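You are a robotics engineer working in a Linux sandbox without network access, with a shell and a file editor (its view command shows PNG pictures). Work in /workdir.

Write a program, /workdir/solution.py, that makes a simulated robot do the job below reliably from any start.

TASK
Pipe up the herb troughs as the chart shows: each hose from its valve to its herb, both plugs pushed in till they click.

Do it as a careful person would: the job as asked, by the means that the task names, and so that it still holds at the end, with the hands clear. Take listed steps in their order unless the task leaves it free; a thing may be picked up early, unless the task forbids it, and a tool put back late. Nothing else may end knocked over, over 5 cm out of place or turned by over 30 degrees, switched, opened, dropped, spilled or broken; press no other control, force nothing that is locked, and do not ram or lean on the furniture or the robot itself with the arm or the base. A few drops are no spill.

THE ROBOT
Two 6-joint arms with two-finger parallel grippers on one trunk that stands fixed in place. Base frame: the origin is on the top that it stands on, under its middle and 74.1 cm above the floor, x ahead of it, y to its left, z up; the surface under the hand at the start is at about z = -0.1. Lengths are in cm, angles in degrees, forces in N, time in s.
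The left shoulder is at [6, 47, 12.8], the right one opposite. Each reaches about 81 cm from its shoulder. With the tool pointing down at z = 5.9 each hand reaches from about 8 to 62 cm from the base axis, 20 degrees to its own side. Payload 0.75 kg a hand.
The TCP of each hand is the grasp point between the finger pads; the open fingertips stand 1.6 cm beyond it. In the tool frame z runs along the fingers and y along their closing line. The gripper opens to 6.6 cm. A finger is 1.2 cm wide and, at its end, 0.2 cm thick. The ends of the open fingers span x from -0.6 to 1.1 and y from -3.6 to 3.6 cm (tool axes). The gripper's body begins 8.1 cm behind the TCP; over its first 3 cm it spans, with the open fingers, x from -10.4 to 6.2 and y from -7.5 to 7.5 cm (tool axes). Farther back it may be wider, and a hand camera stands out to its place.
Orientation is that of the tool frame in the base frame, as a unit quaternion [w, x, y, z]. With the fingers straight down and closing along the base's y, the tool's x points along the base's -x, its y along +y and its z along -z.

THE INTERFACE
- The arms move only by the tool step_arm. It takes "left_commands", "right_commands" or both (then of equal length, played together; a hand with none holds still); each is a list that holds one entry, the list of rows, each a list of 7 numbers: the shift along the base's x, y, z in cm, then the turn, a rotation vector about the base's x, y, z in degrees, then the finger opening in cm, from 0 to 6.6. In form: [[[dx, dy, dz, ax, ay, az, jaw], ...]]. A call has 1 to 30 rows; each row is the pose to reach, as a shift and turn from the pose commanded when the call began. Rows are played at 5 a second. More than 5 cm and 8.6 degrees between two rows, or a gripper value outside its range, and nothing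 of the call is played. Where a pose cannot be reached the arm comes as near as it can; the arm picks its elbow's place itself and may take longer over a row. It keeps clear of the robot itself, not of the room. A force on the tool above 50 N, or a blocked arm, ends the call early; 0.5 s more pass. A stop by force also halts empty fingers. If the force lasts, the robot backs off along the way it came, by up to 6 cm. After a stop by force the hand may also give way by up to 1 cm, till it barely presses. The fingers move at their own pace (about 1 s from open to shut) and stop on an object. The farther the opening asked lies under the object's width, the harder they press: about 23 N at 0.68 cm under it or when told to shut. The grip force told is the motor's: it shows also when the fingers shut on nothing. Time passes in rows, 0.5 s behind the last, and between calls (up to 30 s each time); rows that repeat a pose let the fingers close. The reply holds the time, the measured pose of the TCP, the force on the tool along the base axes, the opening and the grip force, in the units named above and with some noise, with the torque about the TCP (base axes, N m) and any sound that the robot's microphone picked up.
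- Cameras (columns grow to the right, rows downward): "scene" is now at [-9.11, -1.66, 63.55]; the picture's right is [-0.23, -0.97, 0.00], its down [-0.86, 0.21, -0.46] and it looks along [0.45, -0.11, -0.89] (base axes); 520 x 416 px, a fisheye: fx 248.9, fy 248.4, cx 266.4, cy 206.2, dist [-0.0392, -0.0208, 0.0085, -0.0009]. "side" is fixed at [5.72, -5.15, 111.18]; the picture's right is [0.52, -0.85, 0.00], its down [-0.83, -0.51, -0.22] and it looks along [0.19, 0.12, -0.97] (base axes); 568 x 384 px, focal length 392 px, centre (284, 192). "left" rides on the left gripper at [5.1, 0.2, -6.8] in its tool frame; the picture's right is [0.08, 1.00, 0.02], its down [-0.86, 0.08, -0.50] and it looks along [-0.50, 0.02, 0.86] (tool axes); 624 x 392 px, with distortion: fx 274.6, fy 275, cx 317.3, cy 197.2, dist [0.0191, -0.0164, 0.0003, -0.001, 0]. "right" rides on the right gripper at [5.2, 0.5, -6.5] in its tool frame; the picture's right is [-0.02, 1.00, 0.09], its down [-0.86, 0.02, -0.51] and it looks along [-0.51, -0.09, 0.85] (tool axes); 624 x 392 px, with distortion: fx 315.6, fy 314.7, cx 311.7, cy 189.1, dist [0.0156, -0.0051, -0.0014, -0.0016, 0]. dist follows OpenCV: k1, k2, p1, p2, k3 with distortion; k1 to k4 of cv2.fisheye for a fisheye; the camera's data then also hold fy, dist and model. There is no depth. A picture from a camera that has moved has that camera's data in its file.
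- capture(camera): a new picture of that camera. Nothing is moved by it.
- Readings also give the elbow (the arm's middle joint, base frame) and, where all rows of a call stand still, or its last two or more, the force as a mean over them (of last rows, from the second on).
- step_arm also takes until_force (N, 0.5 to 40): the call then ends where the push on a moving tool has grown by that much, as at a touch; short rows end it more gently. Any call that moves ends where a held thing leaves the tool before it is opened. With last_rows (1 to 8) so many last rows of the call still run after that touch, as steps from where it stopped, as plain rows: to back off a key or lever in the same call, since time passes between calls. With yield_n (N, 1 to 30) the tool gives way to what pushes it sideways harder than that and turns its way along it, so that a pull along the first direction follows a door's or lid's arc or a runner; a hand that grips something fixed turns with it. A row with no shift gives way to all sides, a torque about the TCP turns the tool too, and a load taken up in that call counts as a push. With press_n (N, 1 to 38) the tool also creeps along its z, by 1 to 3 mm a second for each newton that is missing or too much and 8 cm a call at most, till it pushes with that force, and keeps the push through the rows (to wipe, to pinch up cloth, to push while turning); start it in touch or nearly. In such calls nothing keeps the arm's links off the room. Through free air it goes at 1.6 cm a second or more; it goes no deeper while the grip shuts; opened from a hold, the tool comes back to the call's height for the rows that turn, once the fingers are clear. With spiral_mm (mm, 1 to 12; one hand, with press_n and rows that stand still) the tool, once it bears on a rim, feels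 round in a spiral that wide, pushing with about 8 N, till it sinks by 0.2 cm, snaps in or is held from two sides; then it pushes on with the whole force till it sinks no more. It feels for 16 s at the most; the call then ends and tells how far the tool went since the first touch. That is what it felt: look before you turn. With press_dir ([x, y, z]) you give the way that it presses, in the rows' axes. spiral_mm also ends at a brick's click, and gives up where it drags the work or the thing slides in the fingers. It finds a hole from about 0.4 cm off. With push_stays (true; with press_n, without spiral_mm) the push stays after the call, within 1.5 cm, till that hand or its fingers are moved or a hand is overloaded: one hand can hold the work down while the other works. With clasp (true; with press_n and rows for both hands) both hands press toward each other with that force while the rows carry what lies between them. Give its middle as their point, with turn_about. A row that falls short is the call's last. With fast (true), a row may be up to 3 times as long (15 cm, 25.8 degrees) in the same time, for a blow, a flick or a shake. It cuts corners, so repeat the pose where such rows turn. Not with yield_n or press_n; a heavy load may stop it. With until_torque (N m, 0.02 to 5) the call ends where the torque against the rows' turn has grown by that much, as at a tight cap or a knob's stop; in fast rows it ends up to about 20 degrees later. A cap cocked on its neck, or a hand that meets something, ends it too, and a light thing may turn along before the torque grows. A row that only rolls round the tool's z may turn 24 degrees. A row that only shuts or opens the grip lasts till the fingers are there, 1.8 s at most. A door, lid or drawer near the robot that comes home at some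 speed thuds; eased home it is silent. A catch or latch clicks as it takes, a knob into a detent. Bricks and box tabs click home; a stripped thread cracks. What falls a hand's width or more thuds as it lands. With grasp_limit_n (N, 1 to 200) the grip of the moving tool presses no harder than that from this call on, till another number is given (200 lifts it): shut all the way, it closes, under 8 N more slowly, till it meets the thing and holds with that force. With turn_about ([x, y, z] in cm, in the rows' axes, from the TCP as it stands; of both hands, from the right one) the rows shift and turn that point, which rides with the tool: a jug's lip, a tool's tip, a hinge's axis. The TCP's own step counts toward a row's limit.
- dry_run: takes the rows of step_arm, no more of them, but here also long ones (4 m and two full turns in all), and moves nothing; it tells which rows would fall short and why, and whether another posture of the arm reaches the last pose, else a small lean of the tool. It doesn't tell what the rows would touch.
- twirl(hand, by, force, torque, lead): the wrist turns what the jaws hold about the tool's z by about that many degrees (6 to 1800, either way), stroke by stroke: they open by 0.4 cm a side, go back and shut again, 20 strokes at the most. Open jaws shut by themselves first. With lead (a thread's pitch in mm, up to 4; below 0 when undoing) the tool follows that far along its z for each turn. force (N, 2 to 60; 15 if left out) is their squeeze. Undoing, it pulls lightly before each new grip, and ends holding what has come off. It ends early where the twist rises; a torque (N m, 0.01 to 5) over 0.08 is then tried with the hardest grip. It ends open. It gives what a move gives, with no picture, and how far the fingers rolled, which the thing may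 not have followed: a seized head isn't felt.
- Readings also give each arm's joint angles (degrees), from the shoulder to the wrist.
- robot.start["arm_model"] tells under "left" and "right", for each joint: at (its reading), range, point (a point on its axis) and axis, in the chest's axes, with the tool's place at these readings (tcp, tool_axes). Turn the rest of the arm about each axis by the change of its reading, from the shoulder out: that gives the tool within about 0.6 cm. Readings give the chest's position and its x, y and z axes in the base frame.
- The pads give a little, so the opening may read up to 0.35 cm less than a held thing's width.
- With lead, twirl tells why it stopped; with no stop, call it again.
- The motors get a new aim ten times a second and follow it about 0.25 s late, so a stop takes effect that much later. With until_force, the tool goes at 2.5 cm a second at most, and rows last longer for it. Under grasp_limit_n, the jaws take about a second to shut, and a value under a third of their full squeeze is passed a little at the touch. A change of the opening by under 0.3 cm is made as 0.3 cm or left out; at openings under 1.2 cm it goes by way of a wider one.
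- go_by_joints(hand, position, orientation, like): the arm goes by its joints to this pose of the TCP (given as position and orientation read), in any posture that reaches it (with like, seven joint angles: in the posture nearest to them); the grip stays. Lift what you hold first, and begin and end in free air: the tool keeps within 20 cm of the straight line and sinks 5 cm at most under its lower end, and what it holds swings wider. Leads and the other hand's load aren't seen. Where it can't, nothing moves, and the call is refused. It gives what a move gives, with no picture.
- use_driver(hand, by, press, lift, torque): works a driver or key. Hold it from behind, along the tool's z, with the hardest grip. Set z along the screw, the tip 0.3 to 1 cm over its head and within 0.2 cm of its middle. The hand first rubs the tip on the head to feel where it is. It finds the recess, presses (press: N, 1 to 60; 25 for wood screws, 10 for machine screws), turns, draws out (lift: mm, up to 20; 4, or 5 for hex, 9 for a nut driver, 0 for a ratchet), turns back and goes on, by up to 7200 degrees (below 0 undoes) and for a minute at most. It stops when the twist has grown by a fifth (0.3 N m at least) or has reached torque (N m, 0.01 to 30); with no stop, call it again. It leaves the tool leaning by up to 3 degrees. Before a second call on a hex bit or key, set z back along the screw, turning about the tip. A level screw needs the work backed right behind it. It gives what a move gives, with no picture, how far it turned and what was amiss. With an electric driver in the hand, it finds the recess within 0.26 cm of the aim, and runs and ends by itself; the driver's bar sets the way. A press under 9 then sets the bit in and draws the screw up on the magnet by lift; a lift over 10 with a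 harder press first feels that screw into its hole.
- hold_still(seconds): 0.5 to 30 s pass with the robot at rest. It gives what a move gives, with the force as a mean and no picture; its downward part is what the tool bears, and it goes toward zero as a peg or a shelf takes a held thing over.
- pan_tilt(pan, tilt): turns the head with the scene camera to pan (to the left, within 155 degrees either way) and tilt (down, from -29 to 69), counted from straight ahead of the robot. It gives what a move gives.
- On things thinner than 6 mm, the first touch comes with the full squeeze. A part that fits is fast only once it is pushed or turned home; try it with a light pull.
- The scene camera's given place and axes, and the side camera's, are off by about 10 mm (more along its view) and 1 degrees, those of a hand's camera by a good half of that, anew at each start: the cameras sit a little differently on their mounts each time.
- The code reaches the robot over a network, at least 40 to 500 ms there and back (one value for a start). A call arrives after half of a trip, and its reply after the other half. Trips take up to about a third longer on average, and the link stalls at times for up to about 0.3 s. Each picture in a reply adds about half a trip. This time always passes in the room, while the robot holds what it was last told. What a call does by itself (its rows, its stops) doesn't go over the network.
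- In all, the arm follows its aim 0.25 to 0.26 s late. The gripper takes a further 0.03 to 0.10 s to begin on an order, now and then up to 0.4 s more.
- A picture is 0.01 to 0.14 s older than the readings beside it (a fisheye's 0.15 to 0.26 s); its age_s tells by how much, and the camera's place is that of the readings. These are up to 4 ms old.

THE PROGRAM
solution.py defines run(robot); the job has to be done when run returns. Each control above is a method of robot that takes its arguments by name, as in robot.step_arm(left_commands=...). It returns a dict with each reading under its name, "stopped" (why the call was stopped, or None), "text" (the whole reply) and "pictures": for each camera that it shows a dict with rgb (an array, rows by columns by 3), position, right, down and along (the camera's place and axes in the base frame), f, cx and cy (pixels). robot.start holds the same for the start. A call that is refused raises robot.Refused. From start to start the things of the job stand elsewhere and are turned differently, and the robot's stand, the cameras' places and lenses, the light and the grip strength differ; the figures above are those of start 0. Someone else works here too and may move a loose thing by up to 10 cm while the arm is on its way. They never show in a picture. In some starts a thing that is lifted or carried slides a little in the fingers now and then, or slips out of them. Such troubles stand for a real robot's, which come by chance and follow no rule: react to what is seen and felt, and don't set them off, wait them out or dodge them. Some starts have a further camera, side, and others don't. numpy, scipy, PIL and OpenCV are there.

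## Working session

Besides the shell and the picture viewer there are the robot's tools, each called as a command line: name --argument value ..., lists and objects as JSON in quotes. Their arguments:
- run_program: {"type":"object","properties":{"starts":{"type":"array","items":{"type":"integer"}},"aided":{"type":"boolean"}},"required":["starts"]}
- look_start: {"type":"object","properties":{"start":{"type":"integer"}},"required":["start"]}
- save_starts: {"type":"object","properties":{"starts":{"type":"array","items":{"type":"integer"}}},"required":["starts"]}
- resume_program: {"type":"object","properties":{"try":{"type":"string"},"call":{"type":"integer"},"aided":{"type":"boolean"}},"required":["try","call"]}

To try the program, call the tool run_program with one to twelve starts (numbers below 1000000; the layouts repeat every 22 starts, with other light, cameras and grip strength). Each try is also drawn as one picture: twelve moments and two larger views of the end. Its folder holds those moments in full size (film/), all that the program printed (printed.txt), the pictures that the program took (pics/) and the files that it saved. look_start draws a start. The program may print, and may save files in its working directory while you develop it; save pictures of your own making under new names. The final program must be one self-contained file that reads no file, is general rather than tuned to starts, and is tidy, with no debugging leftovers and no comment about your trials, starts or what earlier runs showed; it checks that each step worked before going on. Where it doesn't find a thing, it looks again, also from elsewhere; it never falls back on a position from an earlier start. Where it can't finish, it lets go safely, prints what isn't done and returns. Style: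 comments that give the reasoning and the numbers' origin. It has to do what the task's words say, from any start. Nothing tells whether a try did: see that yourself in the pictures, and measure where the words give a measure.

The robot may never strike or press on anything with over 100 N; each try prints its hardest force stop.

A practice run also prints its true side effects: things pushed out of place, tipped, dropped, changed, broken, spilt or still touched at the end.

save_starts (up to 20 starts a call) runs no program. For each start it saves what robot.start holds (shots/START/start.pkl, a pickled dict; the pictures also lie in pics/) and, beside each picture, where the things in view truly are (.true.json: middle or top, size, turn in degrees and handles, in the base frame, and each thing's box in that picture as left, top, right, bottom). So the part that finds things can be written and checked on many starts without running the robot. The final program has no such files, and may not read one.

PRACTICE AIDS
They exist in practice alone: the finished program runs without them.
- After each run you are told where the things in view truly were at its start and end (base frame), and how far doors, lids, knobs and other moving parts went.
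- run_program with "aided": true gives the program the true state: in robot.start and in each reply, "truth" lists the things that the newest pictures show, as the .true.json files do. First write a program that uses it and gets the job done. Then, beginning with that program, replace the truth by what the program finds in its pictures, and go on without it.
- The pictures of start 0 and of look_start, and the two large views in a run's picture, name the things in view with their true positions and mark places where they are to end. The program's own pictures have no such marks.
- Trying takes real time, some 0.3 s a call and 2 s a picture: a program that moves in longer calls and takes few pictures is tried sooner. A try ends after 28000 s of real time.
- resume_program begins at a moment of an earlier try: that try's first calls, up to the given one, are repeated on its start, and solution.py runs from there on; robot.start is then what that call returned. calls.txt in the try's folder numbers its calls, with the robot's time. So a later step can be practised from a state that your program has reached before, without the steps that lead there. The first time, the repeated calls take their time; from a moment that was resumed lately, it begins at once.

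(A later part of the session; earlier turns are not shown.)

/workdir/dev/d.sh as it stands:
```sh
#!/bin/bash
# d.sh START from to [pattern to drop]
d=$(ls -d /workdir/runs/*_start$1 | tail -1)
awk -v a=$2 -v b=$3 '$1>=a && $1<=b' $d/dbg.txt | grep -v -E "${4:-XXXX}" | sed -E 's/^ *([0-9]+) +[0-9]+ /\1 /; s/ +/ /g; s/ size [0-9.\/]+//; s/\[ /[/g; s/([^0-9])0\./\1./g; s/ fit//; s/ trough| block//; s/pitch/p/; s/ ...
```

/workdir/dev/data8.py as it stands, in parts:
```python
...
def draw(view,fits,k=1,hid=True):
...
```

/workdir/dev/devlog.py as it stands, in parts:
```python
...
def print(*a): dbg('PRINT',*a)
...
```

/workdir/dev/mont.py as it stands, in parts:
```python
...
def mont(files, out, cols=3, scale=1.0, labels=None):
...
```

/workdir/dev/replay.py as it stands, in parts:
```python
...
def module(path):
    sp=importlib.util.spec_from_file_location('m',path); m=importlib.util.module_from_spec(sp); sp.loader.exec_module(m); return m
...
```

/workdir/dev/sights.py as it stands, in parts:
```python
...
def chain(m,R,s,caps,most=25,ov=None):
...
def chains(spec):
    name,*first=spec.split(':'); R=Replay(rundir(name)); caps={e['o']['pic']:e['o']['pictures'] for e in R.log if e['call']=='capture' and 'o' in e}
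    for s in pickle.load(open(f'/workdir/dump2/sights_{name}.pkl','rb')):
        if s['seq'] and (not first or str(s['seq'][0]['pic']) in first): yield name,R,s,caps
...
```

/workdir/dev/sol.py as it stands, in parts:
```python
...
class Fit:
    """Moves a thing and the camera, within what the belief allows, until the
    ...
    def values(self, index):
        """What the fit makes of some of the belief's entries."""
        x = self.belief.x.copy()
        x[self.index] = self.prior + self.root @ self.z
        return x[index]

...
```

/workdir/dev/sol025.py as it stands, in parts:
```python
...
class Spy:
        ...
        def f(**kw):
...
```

```bash
cd /workdir; cat > dev/o_sv.py <<'E'
"""o_sv.py RUN:first:pic,pic ... draws box fits with current dev/sol.py"""
from sights import *
m=module(os.environ.get('SOL','/workdir/dev/sol.py')); a0=m.Fit.accept; got={}; P=[0]
def acc(s,*a,**k):
    r=a0(s,*a,**k)
    if P[0] in want and isinstance(s.thing,m.Box): got[f'{name[-2:]}:{P[0]} {s.met:.2f}/{s.seen:.0f}']=s
    return r
m.Fit.accept=acc
for spec in sys.argv[1:]:
    w=spec.split(':'); want=[int(x) for x in w[-1].split(',')]
    for name,R,s,caps in chains(f'040_start{w[0]}:{w[1]}'):
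        for o in chain(m,R,s,caps,max(want)-int(w[1])+1,lambda p:P.__setitem__(0,p)):
            if o[0] in want: print(*o)
mont([draw(f.view,[f])[40:,130:500] for f in got.values()],'/workdir/view/a.png',min(4,len(got)) if len(got)!=6 else 3,1.25,list(got))
E
cd dev; python3 o_sv.py 66:114 66:142 66:230 66:239 66:250 66:260; ../dev/d.sh 66 300 860 | grep CONNECT
```

```text
114 True [-4.06  0.09  3.03] [-4.08  0.31  3.  ]
142 True [-3.94  0.06  2.96] [-3.95  0.24  3.02]
230 True [-4.06  0.11  2.97] [-4.18  0.32  3.02]
239 True [-4.01  0.02  2.89] [-4.14  0.18  2.92]
250 True [-4.04  0.05  2.93] [-4.05  0.21  2.92]
260 True [-3.94  0.1   2.95] [-3.76  0.31  2.92]
331 CONNECT the red plug at the valve 7.62 [2.89 30. -4. 3. ]
381 CONNECT the red plug at the short -4.28 [.15 -10. -4. 3. ]
435 CONNECT the red plug at the valve 7.62 [1.77 20. -4. 3. ]
497 CONNECT the yellow plug at the long 7.59 [.87 -20. -4. 3. ]
579 CONNECT the orange plug at the valve -7.62 [. . -4. 3.]
649 CONNECT the orange plug at the long -7.59 [.07 . -4. 3. ]
713 CONNECT the red plug at the valve 7.62 [2.92 30. -4. 3. ]
751 CONNECT the red plug at the valve 7.62 [2.9 30. -4. 3. ]
792 CONNECT the red plug at the valve 7.62 [2.92 30. -4. 3. ]
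834 CONNECT the red plug at the valve 7.62 [2.95 20. -4. 3. ]
```

View /workdir/view/a.png

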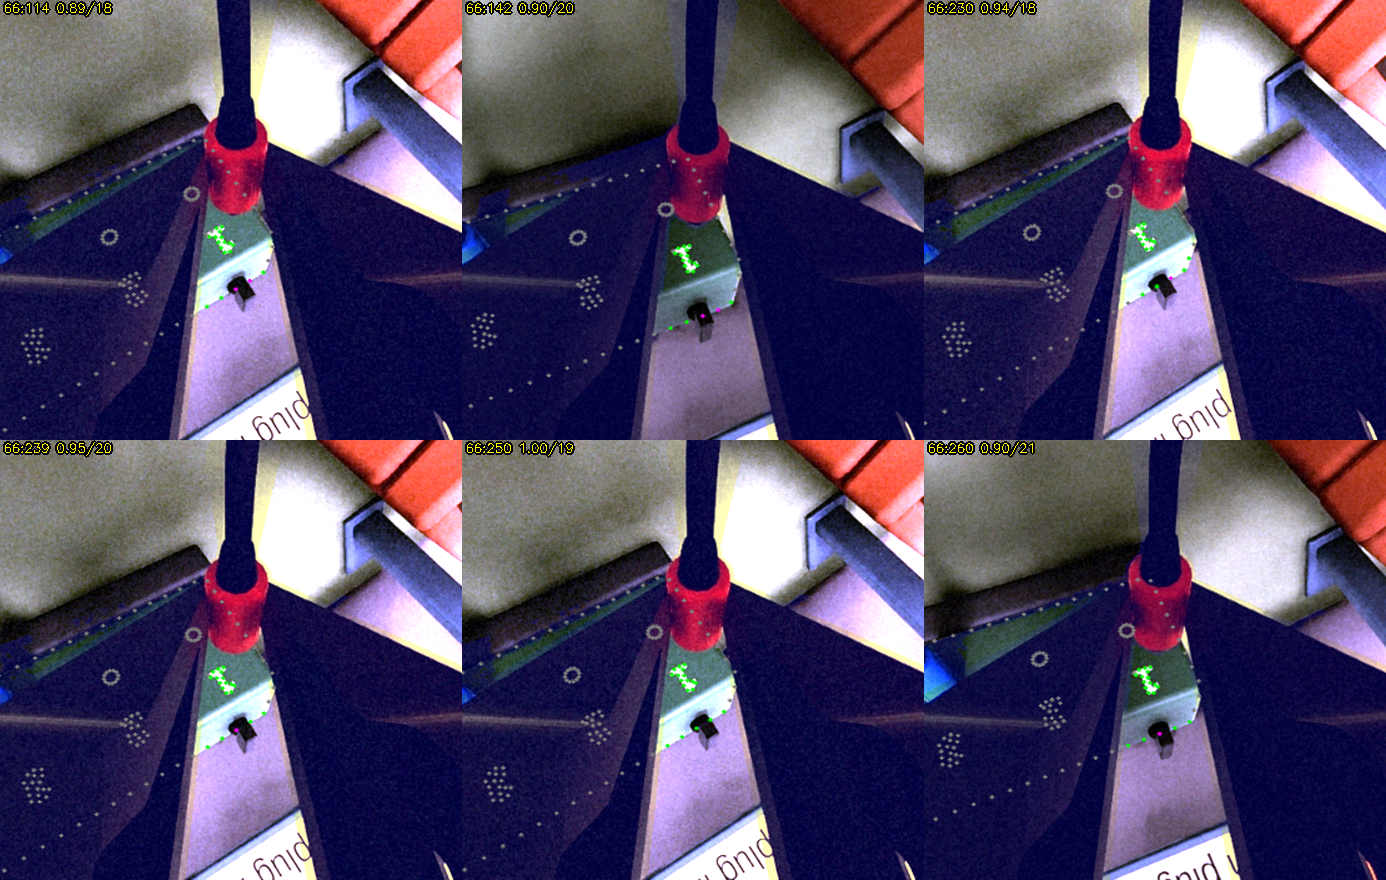

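```bash
cd /workdir; wc -l parts/*.py; cat parts/30_view.py
```

```text
   102 parts/10_base.py
   264 parts/20_arm.py
   361 parts/30_view.py
   350 parts/40_things.py
   160 parts/50_plan.py
   890 parts/60_job.py
  2127 total
# ---------------------------------------------------------------------------
# Pictures, and learning from the outlines in them
# ---------------------------------------------------------------------------
class Belief:
    """One Kalman filter for all that is uncertain: the errors of the joints and
    cameras, the table's height, the parts' size and where the things are."""

    def __init__(self):
        self.x, self.cov = np.zeros(0), np.zeros((0, 0))
        self.room = self.add([-0.3, 1.0], [0.7, 0.025])

    @property
    def table(self):
        return self.x[self.room[0]]

    @property
    def size(self):
        return self.x[self.room[1]]

    def add(self, values, sigma):
        index = len(self.x) + np.arange(len(sigma))
        self.x, self.cov = np.pad(self.x, (0, len(index))), np.pad(self.cov, (0, len(index)))
        self.reset(index, values, sigma)
        return index

    def reset(self, index, values, sigma):
        self.x[index] = values
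        self.cov[index] = self.cov[:, index] = 0
        self.loosen(index, sigma)

    def loosen(self, index, sigma):
        self.cov[index, index] += np.square(sigma)

    def fade(self, index, keep, sigma):
        self.x[index] *= keep
        self.cov[index] *= keep
        self.cov[:, index] *= keep
        self.loosen(index, sigma * np.sqrt(1 - keep ** 2))


def camera_pose(picture):
    axes = np.array([picture["right"], picture["down"], picture["along"]], float).T
    return np.array(picture["position"], float), square_up(axes)


class View:
    """A picture with its camera, which rides on an arm if one is given."""

    def __init__(self, picture, belief, mount, arm=None):
        self.belief, self.mount, self.arm = belief, mount, arm
        self.index = np.r_[mount, arm.offsets, arm.wander] if arm else mount
        self.given = arm.camera if arm else camera_pose(picture)
        self.f = np.array([picture["f"], picture.get("fy", picture["f"])], float)
        self.centre = np.array([picture["cx"], picture["cy"]], float)
        self.dist = np.array(picture.get("dist", np.zeros(5)), float)
        self.fisheye = picture.get("model") == "fisheye"
        self.place()
        raw = np.asarray(picture["rgb"], np.float32)
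        self.table_colour = self.find_table_colour(raw)
        self.rgb = raw / self.table_colour      # this takes out exposure and colour cast
        self.grey = self.rgb.mean(axis=2)
        self.masks = colour_masks(blur(self.rgb, 0.5 if self.fisheye else 1.0))
        self.hidden = np.zeros(self.grey.shape, bool)       # where the robot hides the room

    def find_table_colour(self, raw):
        """The table is what most of the pale pixels show that look steeply down."""
        uv = np.mgrid[4:raw.shape[1]:8, 4:raw.shape[0]:8].reshape(2, -1).T
        rgb, rays = raw[uv[:, 1], uv[:, 0]], self.rays(uv)
        table = (rays[:, 2] < -0.6) & ((rays[:, 0] > 0.2) | bool(self.arm))
        known = self.arm and self.arm.table_colour
        if known is None:
            table &= (rgb.min(axis=1) > 0.4 * rgb.max(axis=1)) & (rgb.max(axis=1) > 50) & (rgb[:, 0] > 0.75 * rgb[:, 1])
            return np.median(rgb[table] if table.any() else rgb, axis=0)
        # Close up little of it shows, and that in the hand's shadow, about half as bright.
        share = rgb / known
        table &= share.min(axis=1) > np.maximum(0.72 * share.max(axis=1), 0.3)
        return np.median(rgb[table], axis=0) if table.sum() > 100 else 0.45 * known

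    def place(self):
        """Puts the camera where the belief has it; rot's columns are right, down and along."""
        (p, rot), error = self.given, self.belief.x[self.mount]
        hand, axes = self.arm.pose() if self.arm else (np.zeros(3), np.eye(3))
        self.p, self.rot = hand + axes @ (p + rot @ error[:3]), axes @ rot @ turn(error[3:])

    def project(self, points):
        c = (np.asarray(points, float) - self.p) @ self.rot
        xy = c[..., :2] / np.maximum(c[..., 2:], 0.1)
        r2, k = (xy ** 2).sum(axis=-1, keepdims=True), self.dist
        if self.fisheye:
            r = np.sqrt(r2) + 1e-9
            t = np.arctan(r)
            xy = xy * t * (1 + k[0] * t ** 2 + k[1] * t ** 4 + k[2] * t ** 6 + k[3] * t ** 8) / r
        else:
            r2 = np.minimum(r2, 3.0)    # beyond the picture the polynomial would fold back
            shear = np.clip(xy, -2, 2) @ k[[3, 2]]
            xy = xy * (1 + k[0] * r2 + k[1] * r2 ** 2 + k[4] * r2 ** 3 + 2 * shear[..., None]) + r2 * k[[3, 2]]
        return xy * self.f + self.centre

    def rays(self, pixels):
        matrix = np.array([[self.f[0], 0, self.centre[0]], [0, self.f[1], self.centre[1]], [0, 0, 1]])
        undistort = cv2.fisheye.undistortPoints if self.fisheye else cv2.undistortPoints
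        xy = undistort(np.array(pixels, float).reshape(-1, 1, 2), matrix, self.dist).reshape(-1, 2)
        return unit(np.c_[xy, np.ones(len(xy))] @ self.rot.T)

    def on_level(self, pixels, z):
        rays = self.rays(pixels)
        return self.p + rays * ((z - self.p[2]) / np.minimum(rays[:, 2:], -1e-3))

    def sample(self, image, points):
        return pixels_at(image, self.project(points))

    def fill(self, points, grow=0):
        """Mask of the points' convex hull in the picture."""
        mask = np.zeros(self.grey.shape, np.uint8)
        corners = np.clip(self.project(points), -20000, 20000).round().astype(np.int32)
        cv2.fillConvexPoly(mask, cv2.convexHull(corners), 1)
        return widen(mask, grow)


def pixels_at(image, uv):
    """The image at subpixel places, zero outside it."""
    image, uv = np.asarray(image, np.float32), np.asarray(uv, np.float32)
    rows = uv.reshape(uv.shape[0] if uv.ndim > 2 else 1, -1, 2)
    return cv2.remap(image, rows, None, cv2.INTER_LINEAR).reshape(uv.shape[:-1] + image.shape[2:])


def widen(mask, by):
    disc = cv2.getStructuringElement(cv2.MORPH_ELLIPSE, (2 * by + 1, 2 * by + 1))
    return cv2.dilate(mask.astype(np.uint8), disc) > 0


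def blur(image, sigma):
    return cv2.GaussianBlur(np.asarray(image, np.float32), (0, 0), sigma)


def blobs(mask, least):
    """The pixels (column, row) of each patch of a mask, the largest first."""
    count, labels = cv2.connectedComponents(mask.astype(np.uint8))
    areas = np.bincount(labels.ravel())
    return [np.argwhere(labels == k)[:, ::-1] for k in np.argsort(-areas) if k and areas[k] >= least]


def colour_masks(rgb):
    """Sorts pixels by colour, the table being (1, 1, 1). The limits lie in the
    gaps between the parts' clusters of hue and saturation."""
    hue, saturation, value = np.moveaxis(cv2.cvtColor(rgb, cv2.COLOR_RGB2HSV), -1, 0)
    hue = (hue + 60) % 360 - 60
    strong = (saturation > 0.42) & (value > 0.16)
    warm = strong & (hue > -22) & (hue < 33)
    red = rgb[..., 1] < 0.36 * rgb[..., 0]
    return {"red": warm & (red | (hue < 6)),
            "orange": warm & ~red & (hue >= 6),
            "yellow": strong & (hue >= 33) & (hue < 65),
            "blue": strong & (hue > 205) & (hue < 240) & (saturation > 0.5),
            "white": (saturation < 0.42) & (rgb[..., 2] > 0.45) & (rgb[..., 2] > 0.9 * value),
            "clay": warm,
            "black": value < 0.25,
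            "green": (hue > 112) & (hue < 185) & (saturation > 0.18) & (value > 0.08) & (value < 1.0)}


# Weights of red, green and blue that bring a colour out and are blind to the
# table and its shadows. Being linear, they leave a blurred edge in its place.
TINTS = {"red": (1, -0.5, -0.5), "orange": (1, 0, -1), "yellow": (0.3, 0.7, -1), "blue": (-1, 0, 1),
         "white": (0, 0, 1), "clay": (1, -0.5, -0.5), "green": (-0.8, 1, -0.2)}
TINT, DARK = 0, 1       # the two feature images in which a thing's edges are sought


class Thing:
    """Something whose pose is learnt from its outlines in a picture. A subclass
    gives colour, index (its entries in the belief), frame() and edges()."""

    def world(self, points):
        origin, axes = self.frame()
        return origin + np.asarray(points, float) @ axes.T

    def outline(self, view, feature, corners, count, sign=1, beside=(), before=()):
        """Edge points round a convex part, as rows of place (3), outward normal in
        the picture (2) and feature. The feature falls outward if sign is 1.
        Only points are kept that show beside, or before, the other parts given."""
        corners = np.asarray(corners, float)
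        uv = view.project(self.world(corners)).astype(np.float32)
        ring = cv2.convexHull(uv, returnPoints=False).ravel()
        starts, sides = corners[ring], corners[np.roll(ring, -1)] - corners[ring]
        rays = unit(self.world(starts) - view.p)
        swept = np.r_[0, np.cumsum(norm(np.roll(rays, -1, axis=0) - rays))]
        at = np.interp((np.arange(count) + 0.5) / count * swept[-1], swept, np.arange(len(swept)))
        k = at.astype(int)
        points = starts[k] + sides[k] * (at - k)[:, None]
        uv = view.project(self.world(points))
        normals = unit(view.project(self.world(points + 0.01 * unit(sides[k]))) - uv)[:, ::-1] * [sign, -sign]
        shown = np.ones(count, bool)
        for part in beside:
            shown &= pixels_at(view.fill(self.world(part), 1), uv) < 0.5
        for part in before:
            shown &= pixels_at(view.fill(self.world(part)), uv) > 0.5
        return np.c_[points, normals, np.full(count, feature)][shown]

    def features(self, view):
        """The tint and darkness images, scaled so that a proper edge is a step of 1."""
        own = view.masks[self.colour] & (~view.hidden | self.in_front)
        expected = own & view.fill(self.world(self.edges(view)[:, :3]))
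        own = expected if expected.sum() > 60 else own
        if own.sum() < 20:
            return None
        tint = view.rgb @ np.float32(TINTS[self.colour])
        return np.array([tint / max(np.median(tint[own]), 0.02), -view.grey / np.median(view.grey[own])])

    def follow(self, view, drift, jump, met):
        """Measures the thing again. Mostly it has only drifted; that it has jumped is
        believed only if this fits clearly better. Tells whether it was made out."""
        view.belief.loosen(self.pose, drift)
        fit, steady = best_fit(view, self), view.belief.cov.copy()
        if fit.met < 0.8:
            view.belief.loosen(self.pose, jump)
            jumped = best_fit(view, self)
            if jumped.met > fit.met + 0.08 and jumped.worth > fit.worth + 3:
                fit = jumped
            else:
                view.belief.cov = steady
        return fit.accept(met, 5)


class Fit:
    """Moves a thing and the camera, within what the belief allows, until the
    thing's outlines lie on the picture's edges. The unknowns z are counted in
    the belief's standard deviations."""

    def __init__(self, view, thing, seed=0):
        self.view, self.thing, self.belief = view, thing, view.belief
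        self.index = np.r_[view.index, thing.index].astype(int)
        self.prior = self.belief.x[self.index].copy()
        self.root = np.linalg.cholesky(self.belief.cov[np.ix_(self.index, self.index)])
        self.z = np.zeros(len(self.index))
        ahead = (thing.frame()[0] - view.p) @ view.rot[:, 2] > 2
        self.features = thing.features(view) if ahead else None
        self.clear = ~view.hidden | thing.in_front
        self.met = self.seen = 0.0
        if self.features is not None:
            self.search(np.random.default_rng(seed))
            self.refine()
            self.suppose(0 * self.z)

    def suppose(self, z):
        self.belief.x[self.index] = self.prior + self.root @ z
        self.view.place()

    def linearise(self):
        """The edge points, their pixels, and how these move with z."""
        def pixels(z):
            self.suppose(z)
            return self.view.project(self.thing.world(edges[:, :3]))

        self.suppose(self.z)
        edges = self.thing.edges(self.view)
        moved = np.stack([pixels(self.z + 1e-3 * e) for e in np.eye(len(self.z))], axis=-1)
        uv = pixels(self.z)
        return edges, uv, (moved - uv[..., None]) / 1e-3

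    def search(self, rng):
        """Random search that narrows round by round (cross-entropy method). It
        scores poses on edge maps that are smeared as wide as the poses scatter."""
        near = self.clear & widen(self.view.masks[self.thing.colour], 7)
        slopes = [np.dstack(np.gradient(blur(image, 1.0))[::-1] * near) for image in self.features]
        slopes = [np.clip(np.dstack([-slope, slope]) - 0.04, 0, 0.25) for slope in slopes]
        ways, scatter = None, 2.0 * np.eye(6)
        for step in range(16):
            edges, uv, jac = self.linearise()
            inside = (abs(uv / self.view.centre - 1) < 1.1).all(axis=1)
            if inside.sum() < 8:
                return
            edges, uv, jac = edges[inside], uv[inside], jac[inside]
            if ways is None:    # a rigid thing's picture can change in six ways only
                ways = np.linalg.svd(jac.reshape(-1, len(self.z)), full_matrices=False)[2][:6]
            trials = rng.multivariate_normal(np.zeros(6), scatter, 1500)
            shifts = np.moveaxis(jac @ ways.T @ trials.T, -1, 0)
            spread = np.median(norm(shifts[:100]))
            if spread < 1.5:
                return
            width = 1 + 2 * int(np.clip(0.35 * spread, 1, 25))
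            facing = np.maximum(np.c_[edges[:, 3:5], -edges[:, 3:5]], 0)
            score = -0.1 * norm(self.z + trials @ ways) ** 2
            # Print has dark edges too, so the colour leads the first rounds.
            for feature in np.unique(edges[:, 5]).astype(int)[:1 + (step >= 3)]:
                own = edges[:, 5] == feature
                smeared = width * cv2.blur(cv2.blur(slopes[feature], (width, width)), (width, width))
                hits = np.einsum("tnk,nk->tn", pixels_at(smeared, (uv + shifts)[:, own]), facing[own])
                score += np.minimum(hits, 0.7).sum(axis=1)
            best = trials[np.argsort(-score)[:50]]
            self.z += best[:20].mean(axis=0) @ ways
            scatter = 1.3 * np.cov(best.T)

    def refine(self):
        """Gauss-Newton steps towards the steepest fall across each edge point."""
        for reach in (5, 3, 2):
            edges, uv, jac = self.linearise()
            if len(edges) < 8:
                return
            normals = edges[:, 3:5]
            offsets = np.arange(-reach - 2, reach + 2.01, 0.5)
            track = uv[:, None] + offsets[:, None] * normals[:, None]
            visible = pixels_at(self.clear, track).min(axis=1) > 0.99
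            track[..., 1] += edges[:, 5:] * len(self.clear)     # the feature images lie below one another
            # Three tracks side by side even out the grain.
            aside = (normals[:, ::-1] * [1, -1])[:, None]
            profile = np.mean([pixels_at(np.vstack(self.features), track + k * aside) for k in (-1, 0, 1)], axis=0)
            fall = -2 * ndimage.gaussian_filter1d(profile, 1.4, axis=1, order=1)
            k = 3 + (fall * np.exp(-0.5 * (offsets / reach) ** 2))[:, 3:-3].argmax(axis=1)
            low, peak, high = (fall[np.arange(len(k)), k + d] for d in (-1, 0, 1))
            gap = offsets[k] + 0.5 * np.clip(0.5 * (high - low) / np.maximum(2 * peak - low - high, 1e-6), -1, 1)
            # A sharp unit step falls by about 0.35 a pixel; grain by under 0.03.
            trust = np.clip((peak - 0.03) / 0.09, 0, 1) * visible
            # An edge is good to half a pixel, and the models to half a millimetre.
            slack = np.hypot(0.5, 0.04 * self.view.f[0] / norm(self.thing.world(edges[:, :3]) - self.view.p))
            jac = np.einsum("ni,nij->nj", normals, jac)
            for _ in range(4):
                # Neighbouring points share their errors, so each counts a quarter.
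                weight = 0.25 * trust / slack ** 2 / (1 + (2 * gap / (reach * slack)) ** 2)
                self.information = jac.T @ (jac * weight[:, None]) + np.eye(len(self.z))
                step = np.linalg.solve(self.information, jac.T @ (weight * gap) - self.z)
                self.z += step
                gap = gap - jac @ step
        self.seen = visible.sum()
        self.met = ((abs(gap) < 1.5 * slack) & (trust > 0.3)).sum() / max(self.seen, 1)
        self.dev = (edges, uv, gap, trust, visible, slack)

    @property
    def worth(self):
        """The edge points met, less a toll for straining the belief."""
        return self.met * self.seen - 0.3 * self.z @ self.z

    def values(self, index):
        """What the fit makes of some of the belief's entries."""
        x = self.belief.x.copy()
        x[self.index] = self.prior + self.root @ self.z
        return x[index]

    def accept(self, met=0.5, seen=15):
        """Lets the belief learn from the fit, if that share of that many points was met."""
        if self.met < met or self.seen < seen:
            return False
        gain = np.linalg.solve(self.root, self.belief.cov[self.index]).T
        self.belief.x += gain @ self.z
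        self.belief.cov -= gain @ (np.eye(len(self.z)) - np.linalg.inv(self.information)) @ gain.T
        self.belief.cov = (self.belief.cov + self.belief.cov.T) / 2
        self.view.place()
        return True


def best_fit(view, thing):
    """Fits the thing, searching anew while the fit is poor."""
    fits = [Fit(view, thing)]
    while len(fits) < 4 and fits[-1].met < 0.8:
        fits.append(Fit(view, thing, len(fits)))
    return max(fits, key=lambda fit: fit.worth)


def learn(view, thing, met=0.6, seen=15):
    """Tells whether the thing was found; if so, the belief has learnt from it."""
    return best_fit(view, thing).accept(met, seen)
```

```bash
cd /workdir; sed -n 1,420p parts/60_job.py
```

```text
# ---------------------------------------------------------------------------
# Looking round
# ---------------------------------------------------------------------------
class End:
    """One of the ten connections to make."""

    def __init__(self, colour, box, y):
        self.colour, self.box, self.y = colour, box, y
        self.clicked = False
        self.pulled = False     # its plug has just been pulled clear by the hose
        self.setbacks = self.misses = 0

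    def __str__(self):
        return f"the {self.colour} plug at the {self.box.name}"

    @property
    def filled(self):
        return self.y in self.box.filled

    @filled.setter
    def filled(self, filled):
        (self.box.filled.add if filled else self.box.filled.discard)(self.y)

    @contextlib.contextmanager
    def supposed(self, filled):
        """Plans as if the socket were filled, or free."""
        truly, self.filled = self.filled, filled
        yield
        self.filled = truly

    def seat(self, depth=SEATED):
        """Where the barrel's middle is when the spigot's end is that deep in the socket."""
        return self.box.world([depth - TIP - FACE, self.y, SOCKET_Z])

    def aim(self, depth):
        """Where to steer the spigot's end (in, left, up); after a miss, a little off."""
        return np.r_[depth, [(0, 0), (0, 0.15), (0, -0.15), (0.15, 0), (-0.15, 0)][self.misses % 5]]


class Site:
    """The robot at its table, and what it knows about the things there."""

    def __init__(self, robot):
        self.robot, self.belief = robot, Belief()
        self.arms = [Arm(robot, name, self.belief) for name in ("left", "right")]
        self.head = self.belief.add(0, CAMERA_ERROR)
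        self.troughs = [Box(self.belief, "long trough", 11.79, (7.59, 0.0, -7.59)),
                        Box(self.belief, "short trough", 8.51, (4.28, -4.28))]
        self.block = Box(self.belief, "valve block", 9.59, (7.62, 3.81, 0.0, -3.81, -7.62))
        self.boxes = [*self.troughs, self.block]
        for box, other in itertools.permutations(self.boxes, 2):
            box.others.append(other)
        self.chart, self.plug = Chart(self.belief), Plug(self.belief)
        self.planner = Planner(self.boxes, self.chart, self.plug)
        self.ends, self.scene = [], None

    @staticmethod
    def rest_pose(arm, tilt=10):
        """High and to the side, out of the scene camera's and the other arm's way."""
        return np.array([32.0, 38.0 * arm.side, 28.0]), attitude(0, tilt)

    def park(self, arm):
        rest = self.rest_pose(arm)
        if norm(arm.pose()[0] - rest[0]) < 4:
            return
        for _ in range(16):
            try:
                if arm.pose()[0][2] < self.belief.table + 4:
                    arm.move(*backed(*arm.pose()))
                self.planner.go(arm, rest)
                return arm.anchor()
            except Setback:     # it is close to something, or its wrist is awkwardly bent
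                with contextlib.suppress(Setback, self.robot.Refused):
                    if arm.pose()[0][2] > 24 and min(self.planner.clearance(arm, [arm.q])) > 2:
                        return arm.anchor(rest)
                with contextlib.suppress(Setback):
                    self.planner.back_off(arm)
        raise Setback(f"the {arm.name} arm cannot get clear")

    def use(self, arm):
        """Only one arm works at a time."""
        self.park(self.arms[arm is self.arms[0]])
        return arm

    def nearer_arm(self, place):
        return self.arms[int(place[1] < 0)]

    def find_fingers(self, arm):
        """Swings the arm aside above all things, and learns how its camera sits,
        from the fingertips against the table."""
        arm.move(*self.rest_pose(arm), via=[(arm.pose()[0] * [1, 1, 0] + 28 * UP, arm.pose()[1])])
        arm.anchor()
        for jaw in (JAW_OPEN, JAW):
            arm.set_jaw(jaw)
            for tilt in (-15, -25, -5):
                arm.move(*self.rest_pose(arm, tilt))
                if learn(arm.look(), Fingers(arm), met=0.8):
                    break
        arm.move(*self.rest_pose(arm))

    def table_top(self, view):
        """The scene picture's pixels in which something may stand on the table."""
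        origin, axes = self.chart.frame()
        along = np.linspace(-57, 57, 9)
        outline = np.vstack([cuboid([3 - origin[0]], along, [-Chart.RAISED]), cuboid([12], along, [-6])])
        board = self.chart.world(cuboid([0], np.linspace(-22, 22, 5), [0, 31]))
        return view.fill(origin + outline @ turn([0, 0, yaw_of(axes[:, 0])]).T) & ~view.fill(board, 1)

    def open_ground(self, view):
        """The pixels in which a loose plug may lie."""
        allowed = ~view.hidden if view.arm else self.table_top(view)
        parts = [box.world(part) for box in self.boxes for part in box.bulk]
        parts += [self.chart.world(cuboid([0, 12], [15 * side, 19.5 * side], [-13.5, 0])) for side in (1, -1)]
        parts += [end.seat() + 1.15 * Plug.BARREL @ end.box.frame()[1].T for end in self.ends if end.filled]
        for corners in parts:
            if ((corners - view.p) @ view.rot[:, 2]).min() > 1:
                allowed = allowed & ~view.fill(corners, 2)
        return allowed

    def look_over(self):
        """Takes a scene picture with the arms out of the way, and finds anew
        whatever is not where it was. Tells whether chart and boxes all show."""
        for arm in self.arms:
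            self.park(arm)
        view = self.scene = View(self.robot.capture(camera="scene")["pictures"]["scene"], self.belief, self.head)
        if Fit(view, self.chart).met < 0.6 and not self.chart.locate(view):
            return False
        allowed, found = self.table_top(view), []
        for box in self.boxes:
            found.append(box.locate(view, allowed))
            allowed &= ~view.fill(box.world(np.vstack(box.bulk)), 1)
        return all(found)

    def aim_camera(self, arm, point, yaw, tilt, distance):
        """Brings a point into the picture's upper half, where no finger is, as nearly
        from the given direction as the arm can manage. Tells whether it could."""
        sight = arm.camera[0] + distance * unit(np.array([-0.33, 0.0, 1.0]))
        options = []
        for change in cuboid([0, -15, 15, -35, 35, -60, 60], [0, -10, 10, -20, 22, -35], [0]):
            rot = attitude(yaw + change[0], tilt + change[1])
            goal = point - rot @ sight, rot
            options.append((self.planner.rate(arm, [goal]) + norm(change / [30, 15, 1]), goal))
        for cost, goal in cheapest(options)[:6]:
            via = self.planner.route(arm, goal)
            if via is not None:
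                self.use(arm).move(*goal, via=via)
                return True
        return False

    def survey(self, arm, box):
        """Measures a box from several sides, which also calibrates the arm, and reads its labels."""
        found = 0
        for y, yaw, tilt, distance in [(0, 0, 35, 26), (3, 15, 42, 20), (-3, -15, 30, 20),
                                       (0, 0, 45, 30), (6, 0, 35, 22), (-6, 0, 35, 22)]:
            if self.aim_camera(arm, box.world([-FACE, y, LABEL_Z]), box.yaw + yaw, tilt, distance):
                view = arm.look()
                if learn(view, box, met=0.7, seen=45):
                    box.read_labels(view)
                    found += 1
            if found >= 3 and len(box.labels) == len(box.sockets):
                return
        if not found or len(box.labels) < len(box.sockets):
            raise Setback(f"the labels on the {box.name} cannot be read")

    def prepare(self):
        """Finds the chart and the boxes, and works out which plug goes where."""
        for arm in self.arms:
            if self.scene is None:
                self.find_fingers(arm)
        for pan, tilt in ((0, 52), (-12, 47), (12, 57)):    # each shows the chart and the whole table
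            self.robot.pan_tilt(pan=pan, tilt=tilt)
            self.robot.hold_still(seconds=0.5)              # the fisheye's pictures lag
            if self.look_over():
                break
        else:
            raise Setback("the chart and the boxes are not all to be seen")
        colours, digits, words = self.chart.read(self.scene)
        for arm, box in itertools.product(self.arms, self.boxes):
            if box is self.block or arm is self.nearer_arm(box.frame()[0]):
                self.survey(arm, box)
        # The chart's numbers and words are matched with those on the boxes as pictures.
        for prints, boxes in ((digits, [self.block]), (words, self.troughs)):
            sockets = [(box, y) for box in boxes for y in box.sockets]
            likeness = [[printed @ box.labels[y] for box, y in sockets] for printed in prints]
            matches = linear_sum_assignment(likeness, maximize=True)[1]
            self.ends += [End(colour, *sockets[k]) for colour, k in zip(colours, matches)]

    def clutter(self, places, yaw):
        """How much lies where the fingers come down beside a plug, from 0 to 1."""
        beside = cuboid(np.linspace(-1.5, 1.5, 5), [-1.8, -1.3, 1.3, 1.8], [0]) @ turn([0, 0, yaw]).T
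        shade = self.scene.sample(self.scene.rgb.min(axis=2), places[..., None, :] + beside)
        return ramp(shade, 0.8, 0.4).mean(axis=-1)

    def inspect(self, arm, colour, place):
        """Measures the plug that was sighted at place from above. Returns that
        picture, or None if the plug is not there."""
        if not self.aim_camera(arm, place, 0, 0, 21):
            return None
        view = arm.look()
        ground = self.open_ground(view)
        plugs = find_plugs(view, colour, ground & view.fill(place + cuboid([-4, 4], [-4, 4], [0])))
        for at, yaw in sorted(plugs, key=lambda plug: norm(plug[0] - place)):
            guesses = []
            # A hose across it can mislead, and its ends look alike but for the hose.
            for more in (0, 180, 45, -135, -45, 135, 90, -90):
                self.plug.expect(colour, at, yaw + more)
                fit = Fit(view, self.plug)
                x, y, z, way, _ = fit.values(self.plug.pose)
                middle = view.on_level(view.project([x, y, z + self.belief.table]), at[2])[0]
                guesses.append((fit.met + 0.3 * trace_hose(view, ground, middle, way, 3)[1].mean(), way))
                if len(guesses) > 1 and max(guesses)[0] > 1.1:
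                    break
            self.plug.expect(colour, at, max(guesses)[1])
            # On bare table between hoses the fit has to stray far to meet any edges.
            fit = best_fit(view, self.plug)
            if norm(fit.z) < 3.5 and fit.accept(met=0.4):
                return view
        return None

    def search(self, end):
        """Goes over the table with the hands' cameras, for a plug that the scene
        camera does not show. Returns its picture from above."""
        spots = cuboid([14, 28, 41, 52], [-38, -12, 12, 38], [self.belief.table])
        for spot in spots[np.argsort(norm(spots - end.seat(-8)))]:
            arm = self.nearer_arm(spot)
            if self.aim_camera(arm, spot, 0, 0, 30):
                view = arm.look_wide()
                for place, _ in find_plugs(view, end.colour, self.open_ground(view)):
                    view = self.inspect(arm, end.colour, place)
                    if view:
                        return view
        raise Setback("the plug is nowhere to be seen")

    def measure_depth(self, end):
        """How deep a plug is in the socket, seen from above; None if none is there."""
        for yaw, tilt in ((0, 12), (25, 25), (-25, 25)):
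            arms = sorted(self.arms, key=lambda arm: arm is not self.nearer_arm(end.seat(-10)))
            arm = next((arm for arm in arms if self.aim_camera(arm, end.seat(), end.box.yaw + yaw, tilt, 18)), None)
            if arm is None:
                continue
            view = arm.look()
            self.belief.loosen(end.box.pose, 0.1 * Box.SWAY)
            learn(view, end.box, met=0.5)
            self.plug.expect(end.colour, end.seat(), end.box.yaw, (0.3, 0.3, 0.15, 3, 3))
            if learn(view, self.plug, met=0.5):
                # A picture tells distance poorly, but the socket's height is known.
                at = view.on_level(view.project(self.plug.place), end.seat()[2])[0]
                return (at - end.seat(0)) @ heading(end.box.yaw)
        return None


# ---------------------------------------------------------------------------
# Taking plugs up and putting them down
# ---------------------------------------------------------------------------
# The way to a socket: the hand's roll about the plug, and the spigot's depth and height where the carry ends.
Approach = collections.namedtuple("Approach", "strain roll standoff lift")


class Handling(Site):
    BARRED = 20     # the strain counted for a socket that no hand can get at

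    def __init__(self, robot):
        super().__init__(robot)
        self.approaches, self.planned_for = {}, 0.0     # kept while the boxes stay in these poses

    def neighbours(self, end):
        """The connections that are within a finger's reach of this one."""
        return [other for other in self.ends if other.box is end.box and 0 < abs(other.y - end.y) < 5]

    def approach(self, arm, end, tilt):
        """The best way to a socket with a grip of that tilt. Rolling the hand about
        the plug brings the wrist nearer to the shoulder, or away from a neighbour.
        It needs 10 degrees either way to twist, better 20."""
        def pose(roll, depth=SEATED, lift=0.0):
            return grip_pose(end.seat(depth) + lift * UP, end.box.yaw, tilt, roll)

        def rated(cost, roll, standoff, lift):
            # The socket shows best from afar and above, but another box may stand there.
            cramped = 8 * ramp(self.planner.gaps(end.seat(standoff - TIP)[None])[0], 2.5, 0)
            strain = self.planner.rate(arm, [pose(roll, standoff, lift), pose(roll, standoff + 0.5), pose(roll)])
            return Approach(cost + 0.5 * strain + cramped + 0.7 * (4 + standoff) + 0.3 * (CARRY - lift), roll, standoff, lift)

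        poses = np.array([self.belief.x[box.pose] for box in self.boxes])
        if (abs(poses - self.planned_for) > 0.5 * Box.SWAY).any():
            self.approaches, self.planned_for = {}, poses
        key = arm, end, tilt, *(other.filled for other in self.neighbours(end))
        if key not in self.approaches:
            with end.supposed(filled=False):
                rolls = np.arange(-60, 61, 10)
                seated = np.array([self.planner.rate(arm, [pose(roll)]) for roll in rolls])
                costs = (ndimage.maximum_filter(seated, 3) + 0.3 * ndimage.maximum_filter(seated.clip(0, 4), 5)
                         + (rolls / 30) ** 2)
                options = [rated(cost, roll, standoff, lift) for cost, roll in cheapest(zip(costs[1:-1], rolls[1:-1]))[:3]
                           for standoff, lift in ((-4, CARRY), (-4, 0.7), (-2.3, 2))]
            self.approaches[key] = min(options, default=Approach(np.inf, 0, 0, 0))
        return self.approaches[key]

    def grip_strain(self, arm, place, yaw, tilt):
        p, rot = grip_pose(place, yaw, tilt)
        return self.planner.rate(arm, [(p - back * heading(yaw) + lift * UP, rot) for back, lift in ((4, 8), (2, 3), (0, 0))])

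    def grips_for(self, end):
        """(strain, arm, tilt) of the grips that serve for pushing the plug in, the easiest first.
        At 35 degrees the camera sights well along the plug, and the fingers still clear the table."""
        grips = itertools.product(self.arms, (35, 28, 42, 22, 17, 48))
        return cheapest((self.approach(arm, end, tilt).strain + ((tilt - 35) / 14) ** 2
                         + norm(end.seat() - arm.shoulder) / 30, arm, tilt) for arm, tilt in grips)

    def plan(self, end, place, yaw):
        """(arm, tilt) of a grip that serves both for picking the plug up and for pushing it in.
        A strained arm shakes the box, so it had better hand the plug over to the other."""
        grips = self.grips_for(end)
        options = [(strain + self.grip_strain(arm, place, yaw, tilt), arm, tilt)
                   for strain, arm, tilt in grips if strain < grips[0][0] + max(2.5, 3 * end.setbacks - 3)]
        return next((option[1:] for option in cheapest(options)), None)

    def least_strain(self, end):
        return min([self.BARRED] + [grip[0] for grip in self.grips_for(end)])

    def hindrance(self, end):
        """By how much the plug, once it is in, would strain the way to the free sockets beside it."""
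        free = [other for other in self.neighbours(end) if not other.filled]
        with end.supposed(filled=True):
            hindered = sum(map(self.least_strain, free))
        return hindered - sum(map(self.least_strain, free))

    def any_grip(self, place, yaw):
        """(arm, tilt) of a grip that at least serves to lay the plug down elsewhere."""
        grips = itertools.product(self.arms, (20, 10, 0, 30, -15, 45, -30))
        options = [(self.grip_strain(arm, place, yaw, tilt) + abs(tilt - 15) / 20, arm, tilt) for arm, tilt in grips]
        return next((option[1:] for option in cheapest(options)), None)

    def in_the_way(self, view):
        """The pixels that show hoses, or plugs other than the inspected one."""
        black = (view.rgb.max(axis=2) < 0.33) & ~view.masks[self.plug.colour]
        for part in (Plug.SPIGOT, Plug.SLEEVE):
            black &= ~view.fill(self.plug.world(part), 2)
        coloured = np.any([view.masks[colour] for colour in COLOURS if colour != "white"], axis=0)
        return (black | coloured & ~view.fill(self.plug.world(Plug.BARREL), 4)) & self.open_ground(view)

    def way_in(self, view):
        """(crowding, run_up, draw_back, crossed) for the inspected plug: how much hose (cm
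        across) lies where the fingers best come down, how far behind the plug that is,
        how far the plug must be drawn back to get it out from under a hose, and whether
        one crosses behind the fingers. Hoses over the plug's front can be pushed off;
        one behind it would shove the plug away."""
        along, across = np.arange(-4.5, 3.3, 0.25), np.arange(-1.6, 1.65, 0.1)
        spots = self.plug.place + cuboid(along, across, [0]) @ turn([0, 0, yaw_of(self.plug.way)]).T
        taken = 0.1 * view.sample(self.in_the_way(view), spots).reshape(len(along), -1)
        foreign = np.maximum(taken.sum(axis=1) - 0.1 - 0.65 * (along < -2), 0)      # less its own hose
        crowding = foreign + taken[:, abs(across) > 0.85].sum(axis=1)
        options = [(crowding[abs(along + back) < 1].mean(), back) for back in np.arange(0, 2.6, 0.5)]
        crowding, run_up = min(options, key=lambda option: option[0] + 0.06 * option[1])
        crossings = along[(foreign > 0.15) & (along > -run_up)]
        crossed = 0.25 * foreign[along <= -run_up].sum() > 0.5      # a whole crossing covers 1 square cm
        return crowding, run_up, 3.5 - crossings.min() if len(crossings) else 0.0, crossed

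    def follow_plug(self, view):
        """Measures the lying plug again; the fingers may have stirred it through a hose."""
        if not self.plug.follow(view, [0.03, 0.03, 0.01, 1, 0.5], [0.8, 0.6, 0.05, 8, 3], met=0.4):
            raise Setback("the plug has moved")

    def check_grip(self, view, slip=1.0):
        """Measures how the plug sits in the fingers; it may have slid."""
        drift = slip * np.array([0.08, 0.02, 0.08, 1.5, 3])
        if view.arm.opening < 1.0 or not self.plug.follow(view, drift, [0.3, 0.05, 0.3, 2, 10], met=0.5):
            raise Setback("the plug is not to be seen in the fingers")
        self.plug.hide(view)

    def grip_is_sound(self):
        """The pads reach under the plug's axis, and stop short of its front."""
        (place, axes), (p, rot) = self.plug.frame(), self.plug.arm.pose()
        toe, heel = (p + np.array([[-0.4, 0, FINGER_END], [0.6, 0, FINGER_END]]) @ rot.T - place) @ axes
        return (toe[2] + heel[2]) / 2 < -0.03 and toe[0] < 1.4 and heel[0] > -1.1

    def is_snagged(self, view):
        """Whether another hose lies across the held barrel: even in the deepest shade
        no more than 3 % of that is about as black as its sleeve."""
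        barrel, sleeve, hose = (view.fill(self.plug.world(part)) for part in (Plug.BARREL, Plug.SLEEVE, Plug.HOSE))
        value, shown = blur(view.rgb.max(axis=2), 1), ~widen(~barrel | sleeve | hose, 2)
        return sleeve.any() and (value[shown] < 1.5 * np.median(value[sleeve])).sum() > 0.06 * shown.sum()

    def grip(self, arm, tilt, run_up=0.0, roll=0.0, crowded=False):
        """Steers the fingers round the inspected plug by the hand's camera, and shuts them.
        Among hoses they come down hardly wider than the barrel, so as to part them from it."""
        def pose(back=0.0, lift=0.0):
            at, yaw = self.plug.place, yaw_of(self.plug.way)
            at[2] = max(at[2], self.belief.table + BODY_R - 0.35)   # the table is known to about 3 mm
            return grip_pose(at - back * heading(yaw) + lift * UP, yaw, tilt, roll, np.clip(pitch_of(self.plug.way), -15, 8))

        self.planner.go(self.use(arm), pose(run_up + 4, 8))
        for back, lift in ((1.5, 4), (0.6, 1.8)):
            self.follow_plug(arm.look())
            arm.move(*pose(run_up + back, lift), pace=0.5)
        self.follow_plug(arm.look())
        arm.settle(*pose(run_up + 0.5, 1.5))
        if run_up or crowded:
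            with arm.opened(2 * BODY_R + 0.3 if crowded else JAW):
                arm.move(*pose(run_up, 0.3), pace=0.25, push=GENTLY)
            arm.move(*pose(min(run_up, 0.3), 0.2), pace=0.25, push=GENTLY)
            self.follow_plug(arm.look())
        for _ in range(3):
            arm.move(*pose(), pace=0.25, push=GENTLY)
            self.follow_plug(arm.look())
            if (abs(arm.pose()[0] - pose()[0]) < [0.25, 0.25, 0.1]).all():
                break
        if norm(arm.pose()[0] - pose()[0]) > 0.7:
            raise Setback("the fingers do not get round the plug")
        arm.set_jaw(0)
        self.plug.take(arm)
        if not 1.0 < arm.opening < 1.6:     # the barrel reads about 1.25 cm
            raise Setback("the fingers did not shut on the plug alone")

    def lift(self, arm, draw_back):
        p, rot = arm.pose()
        p = p - draw_back * heading(yaw_of(self.plug.way))
        arm.move(p + 2.5 * UP, rot, via=[(p + 0.4 * UP, rot)], pace=0.5)
        view = arm.look()
        self.check_grip(view)
        if not self.grip_is_sound():
```

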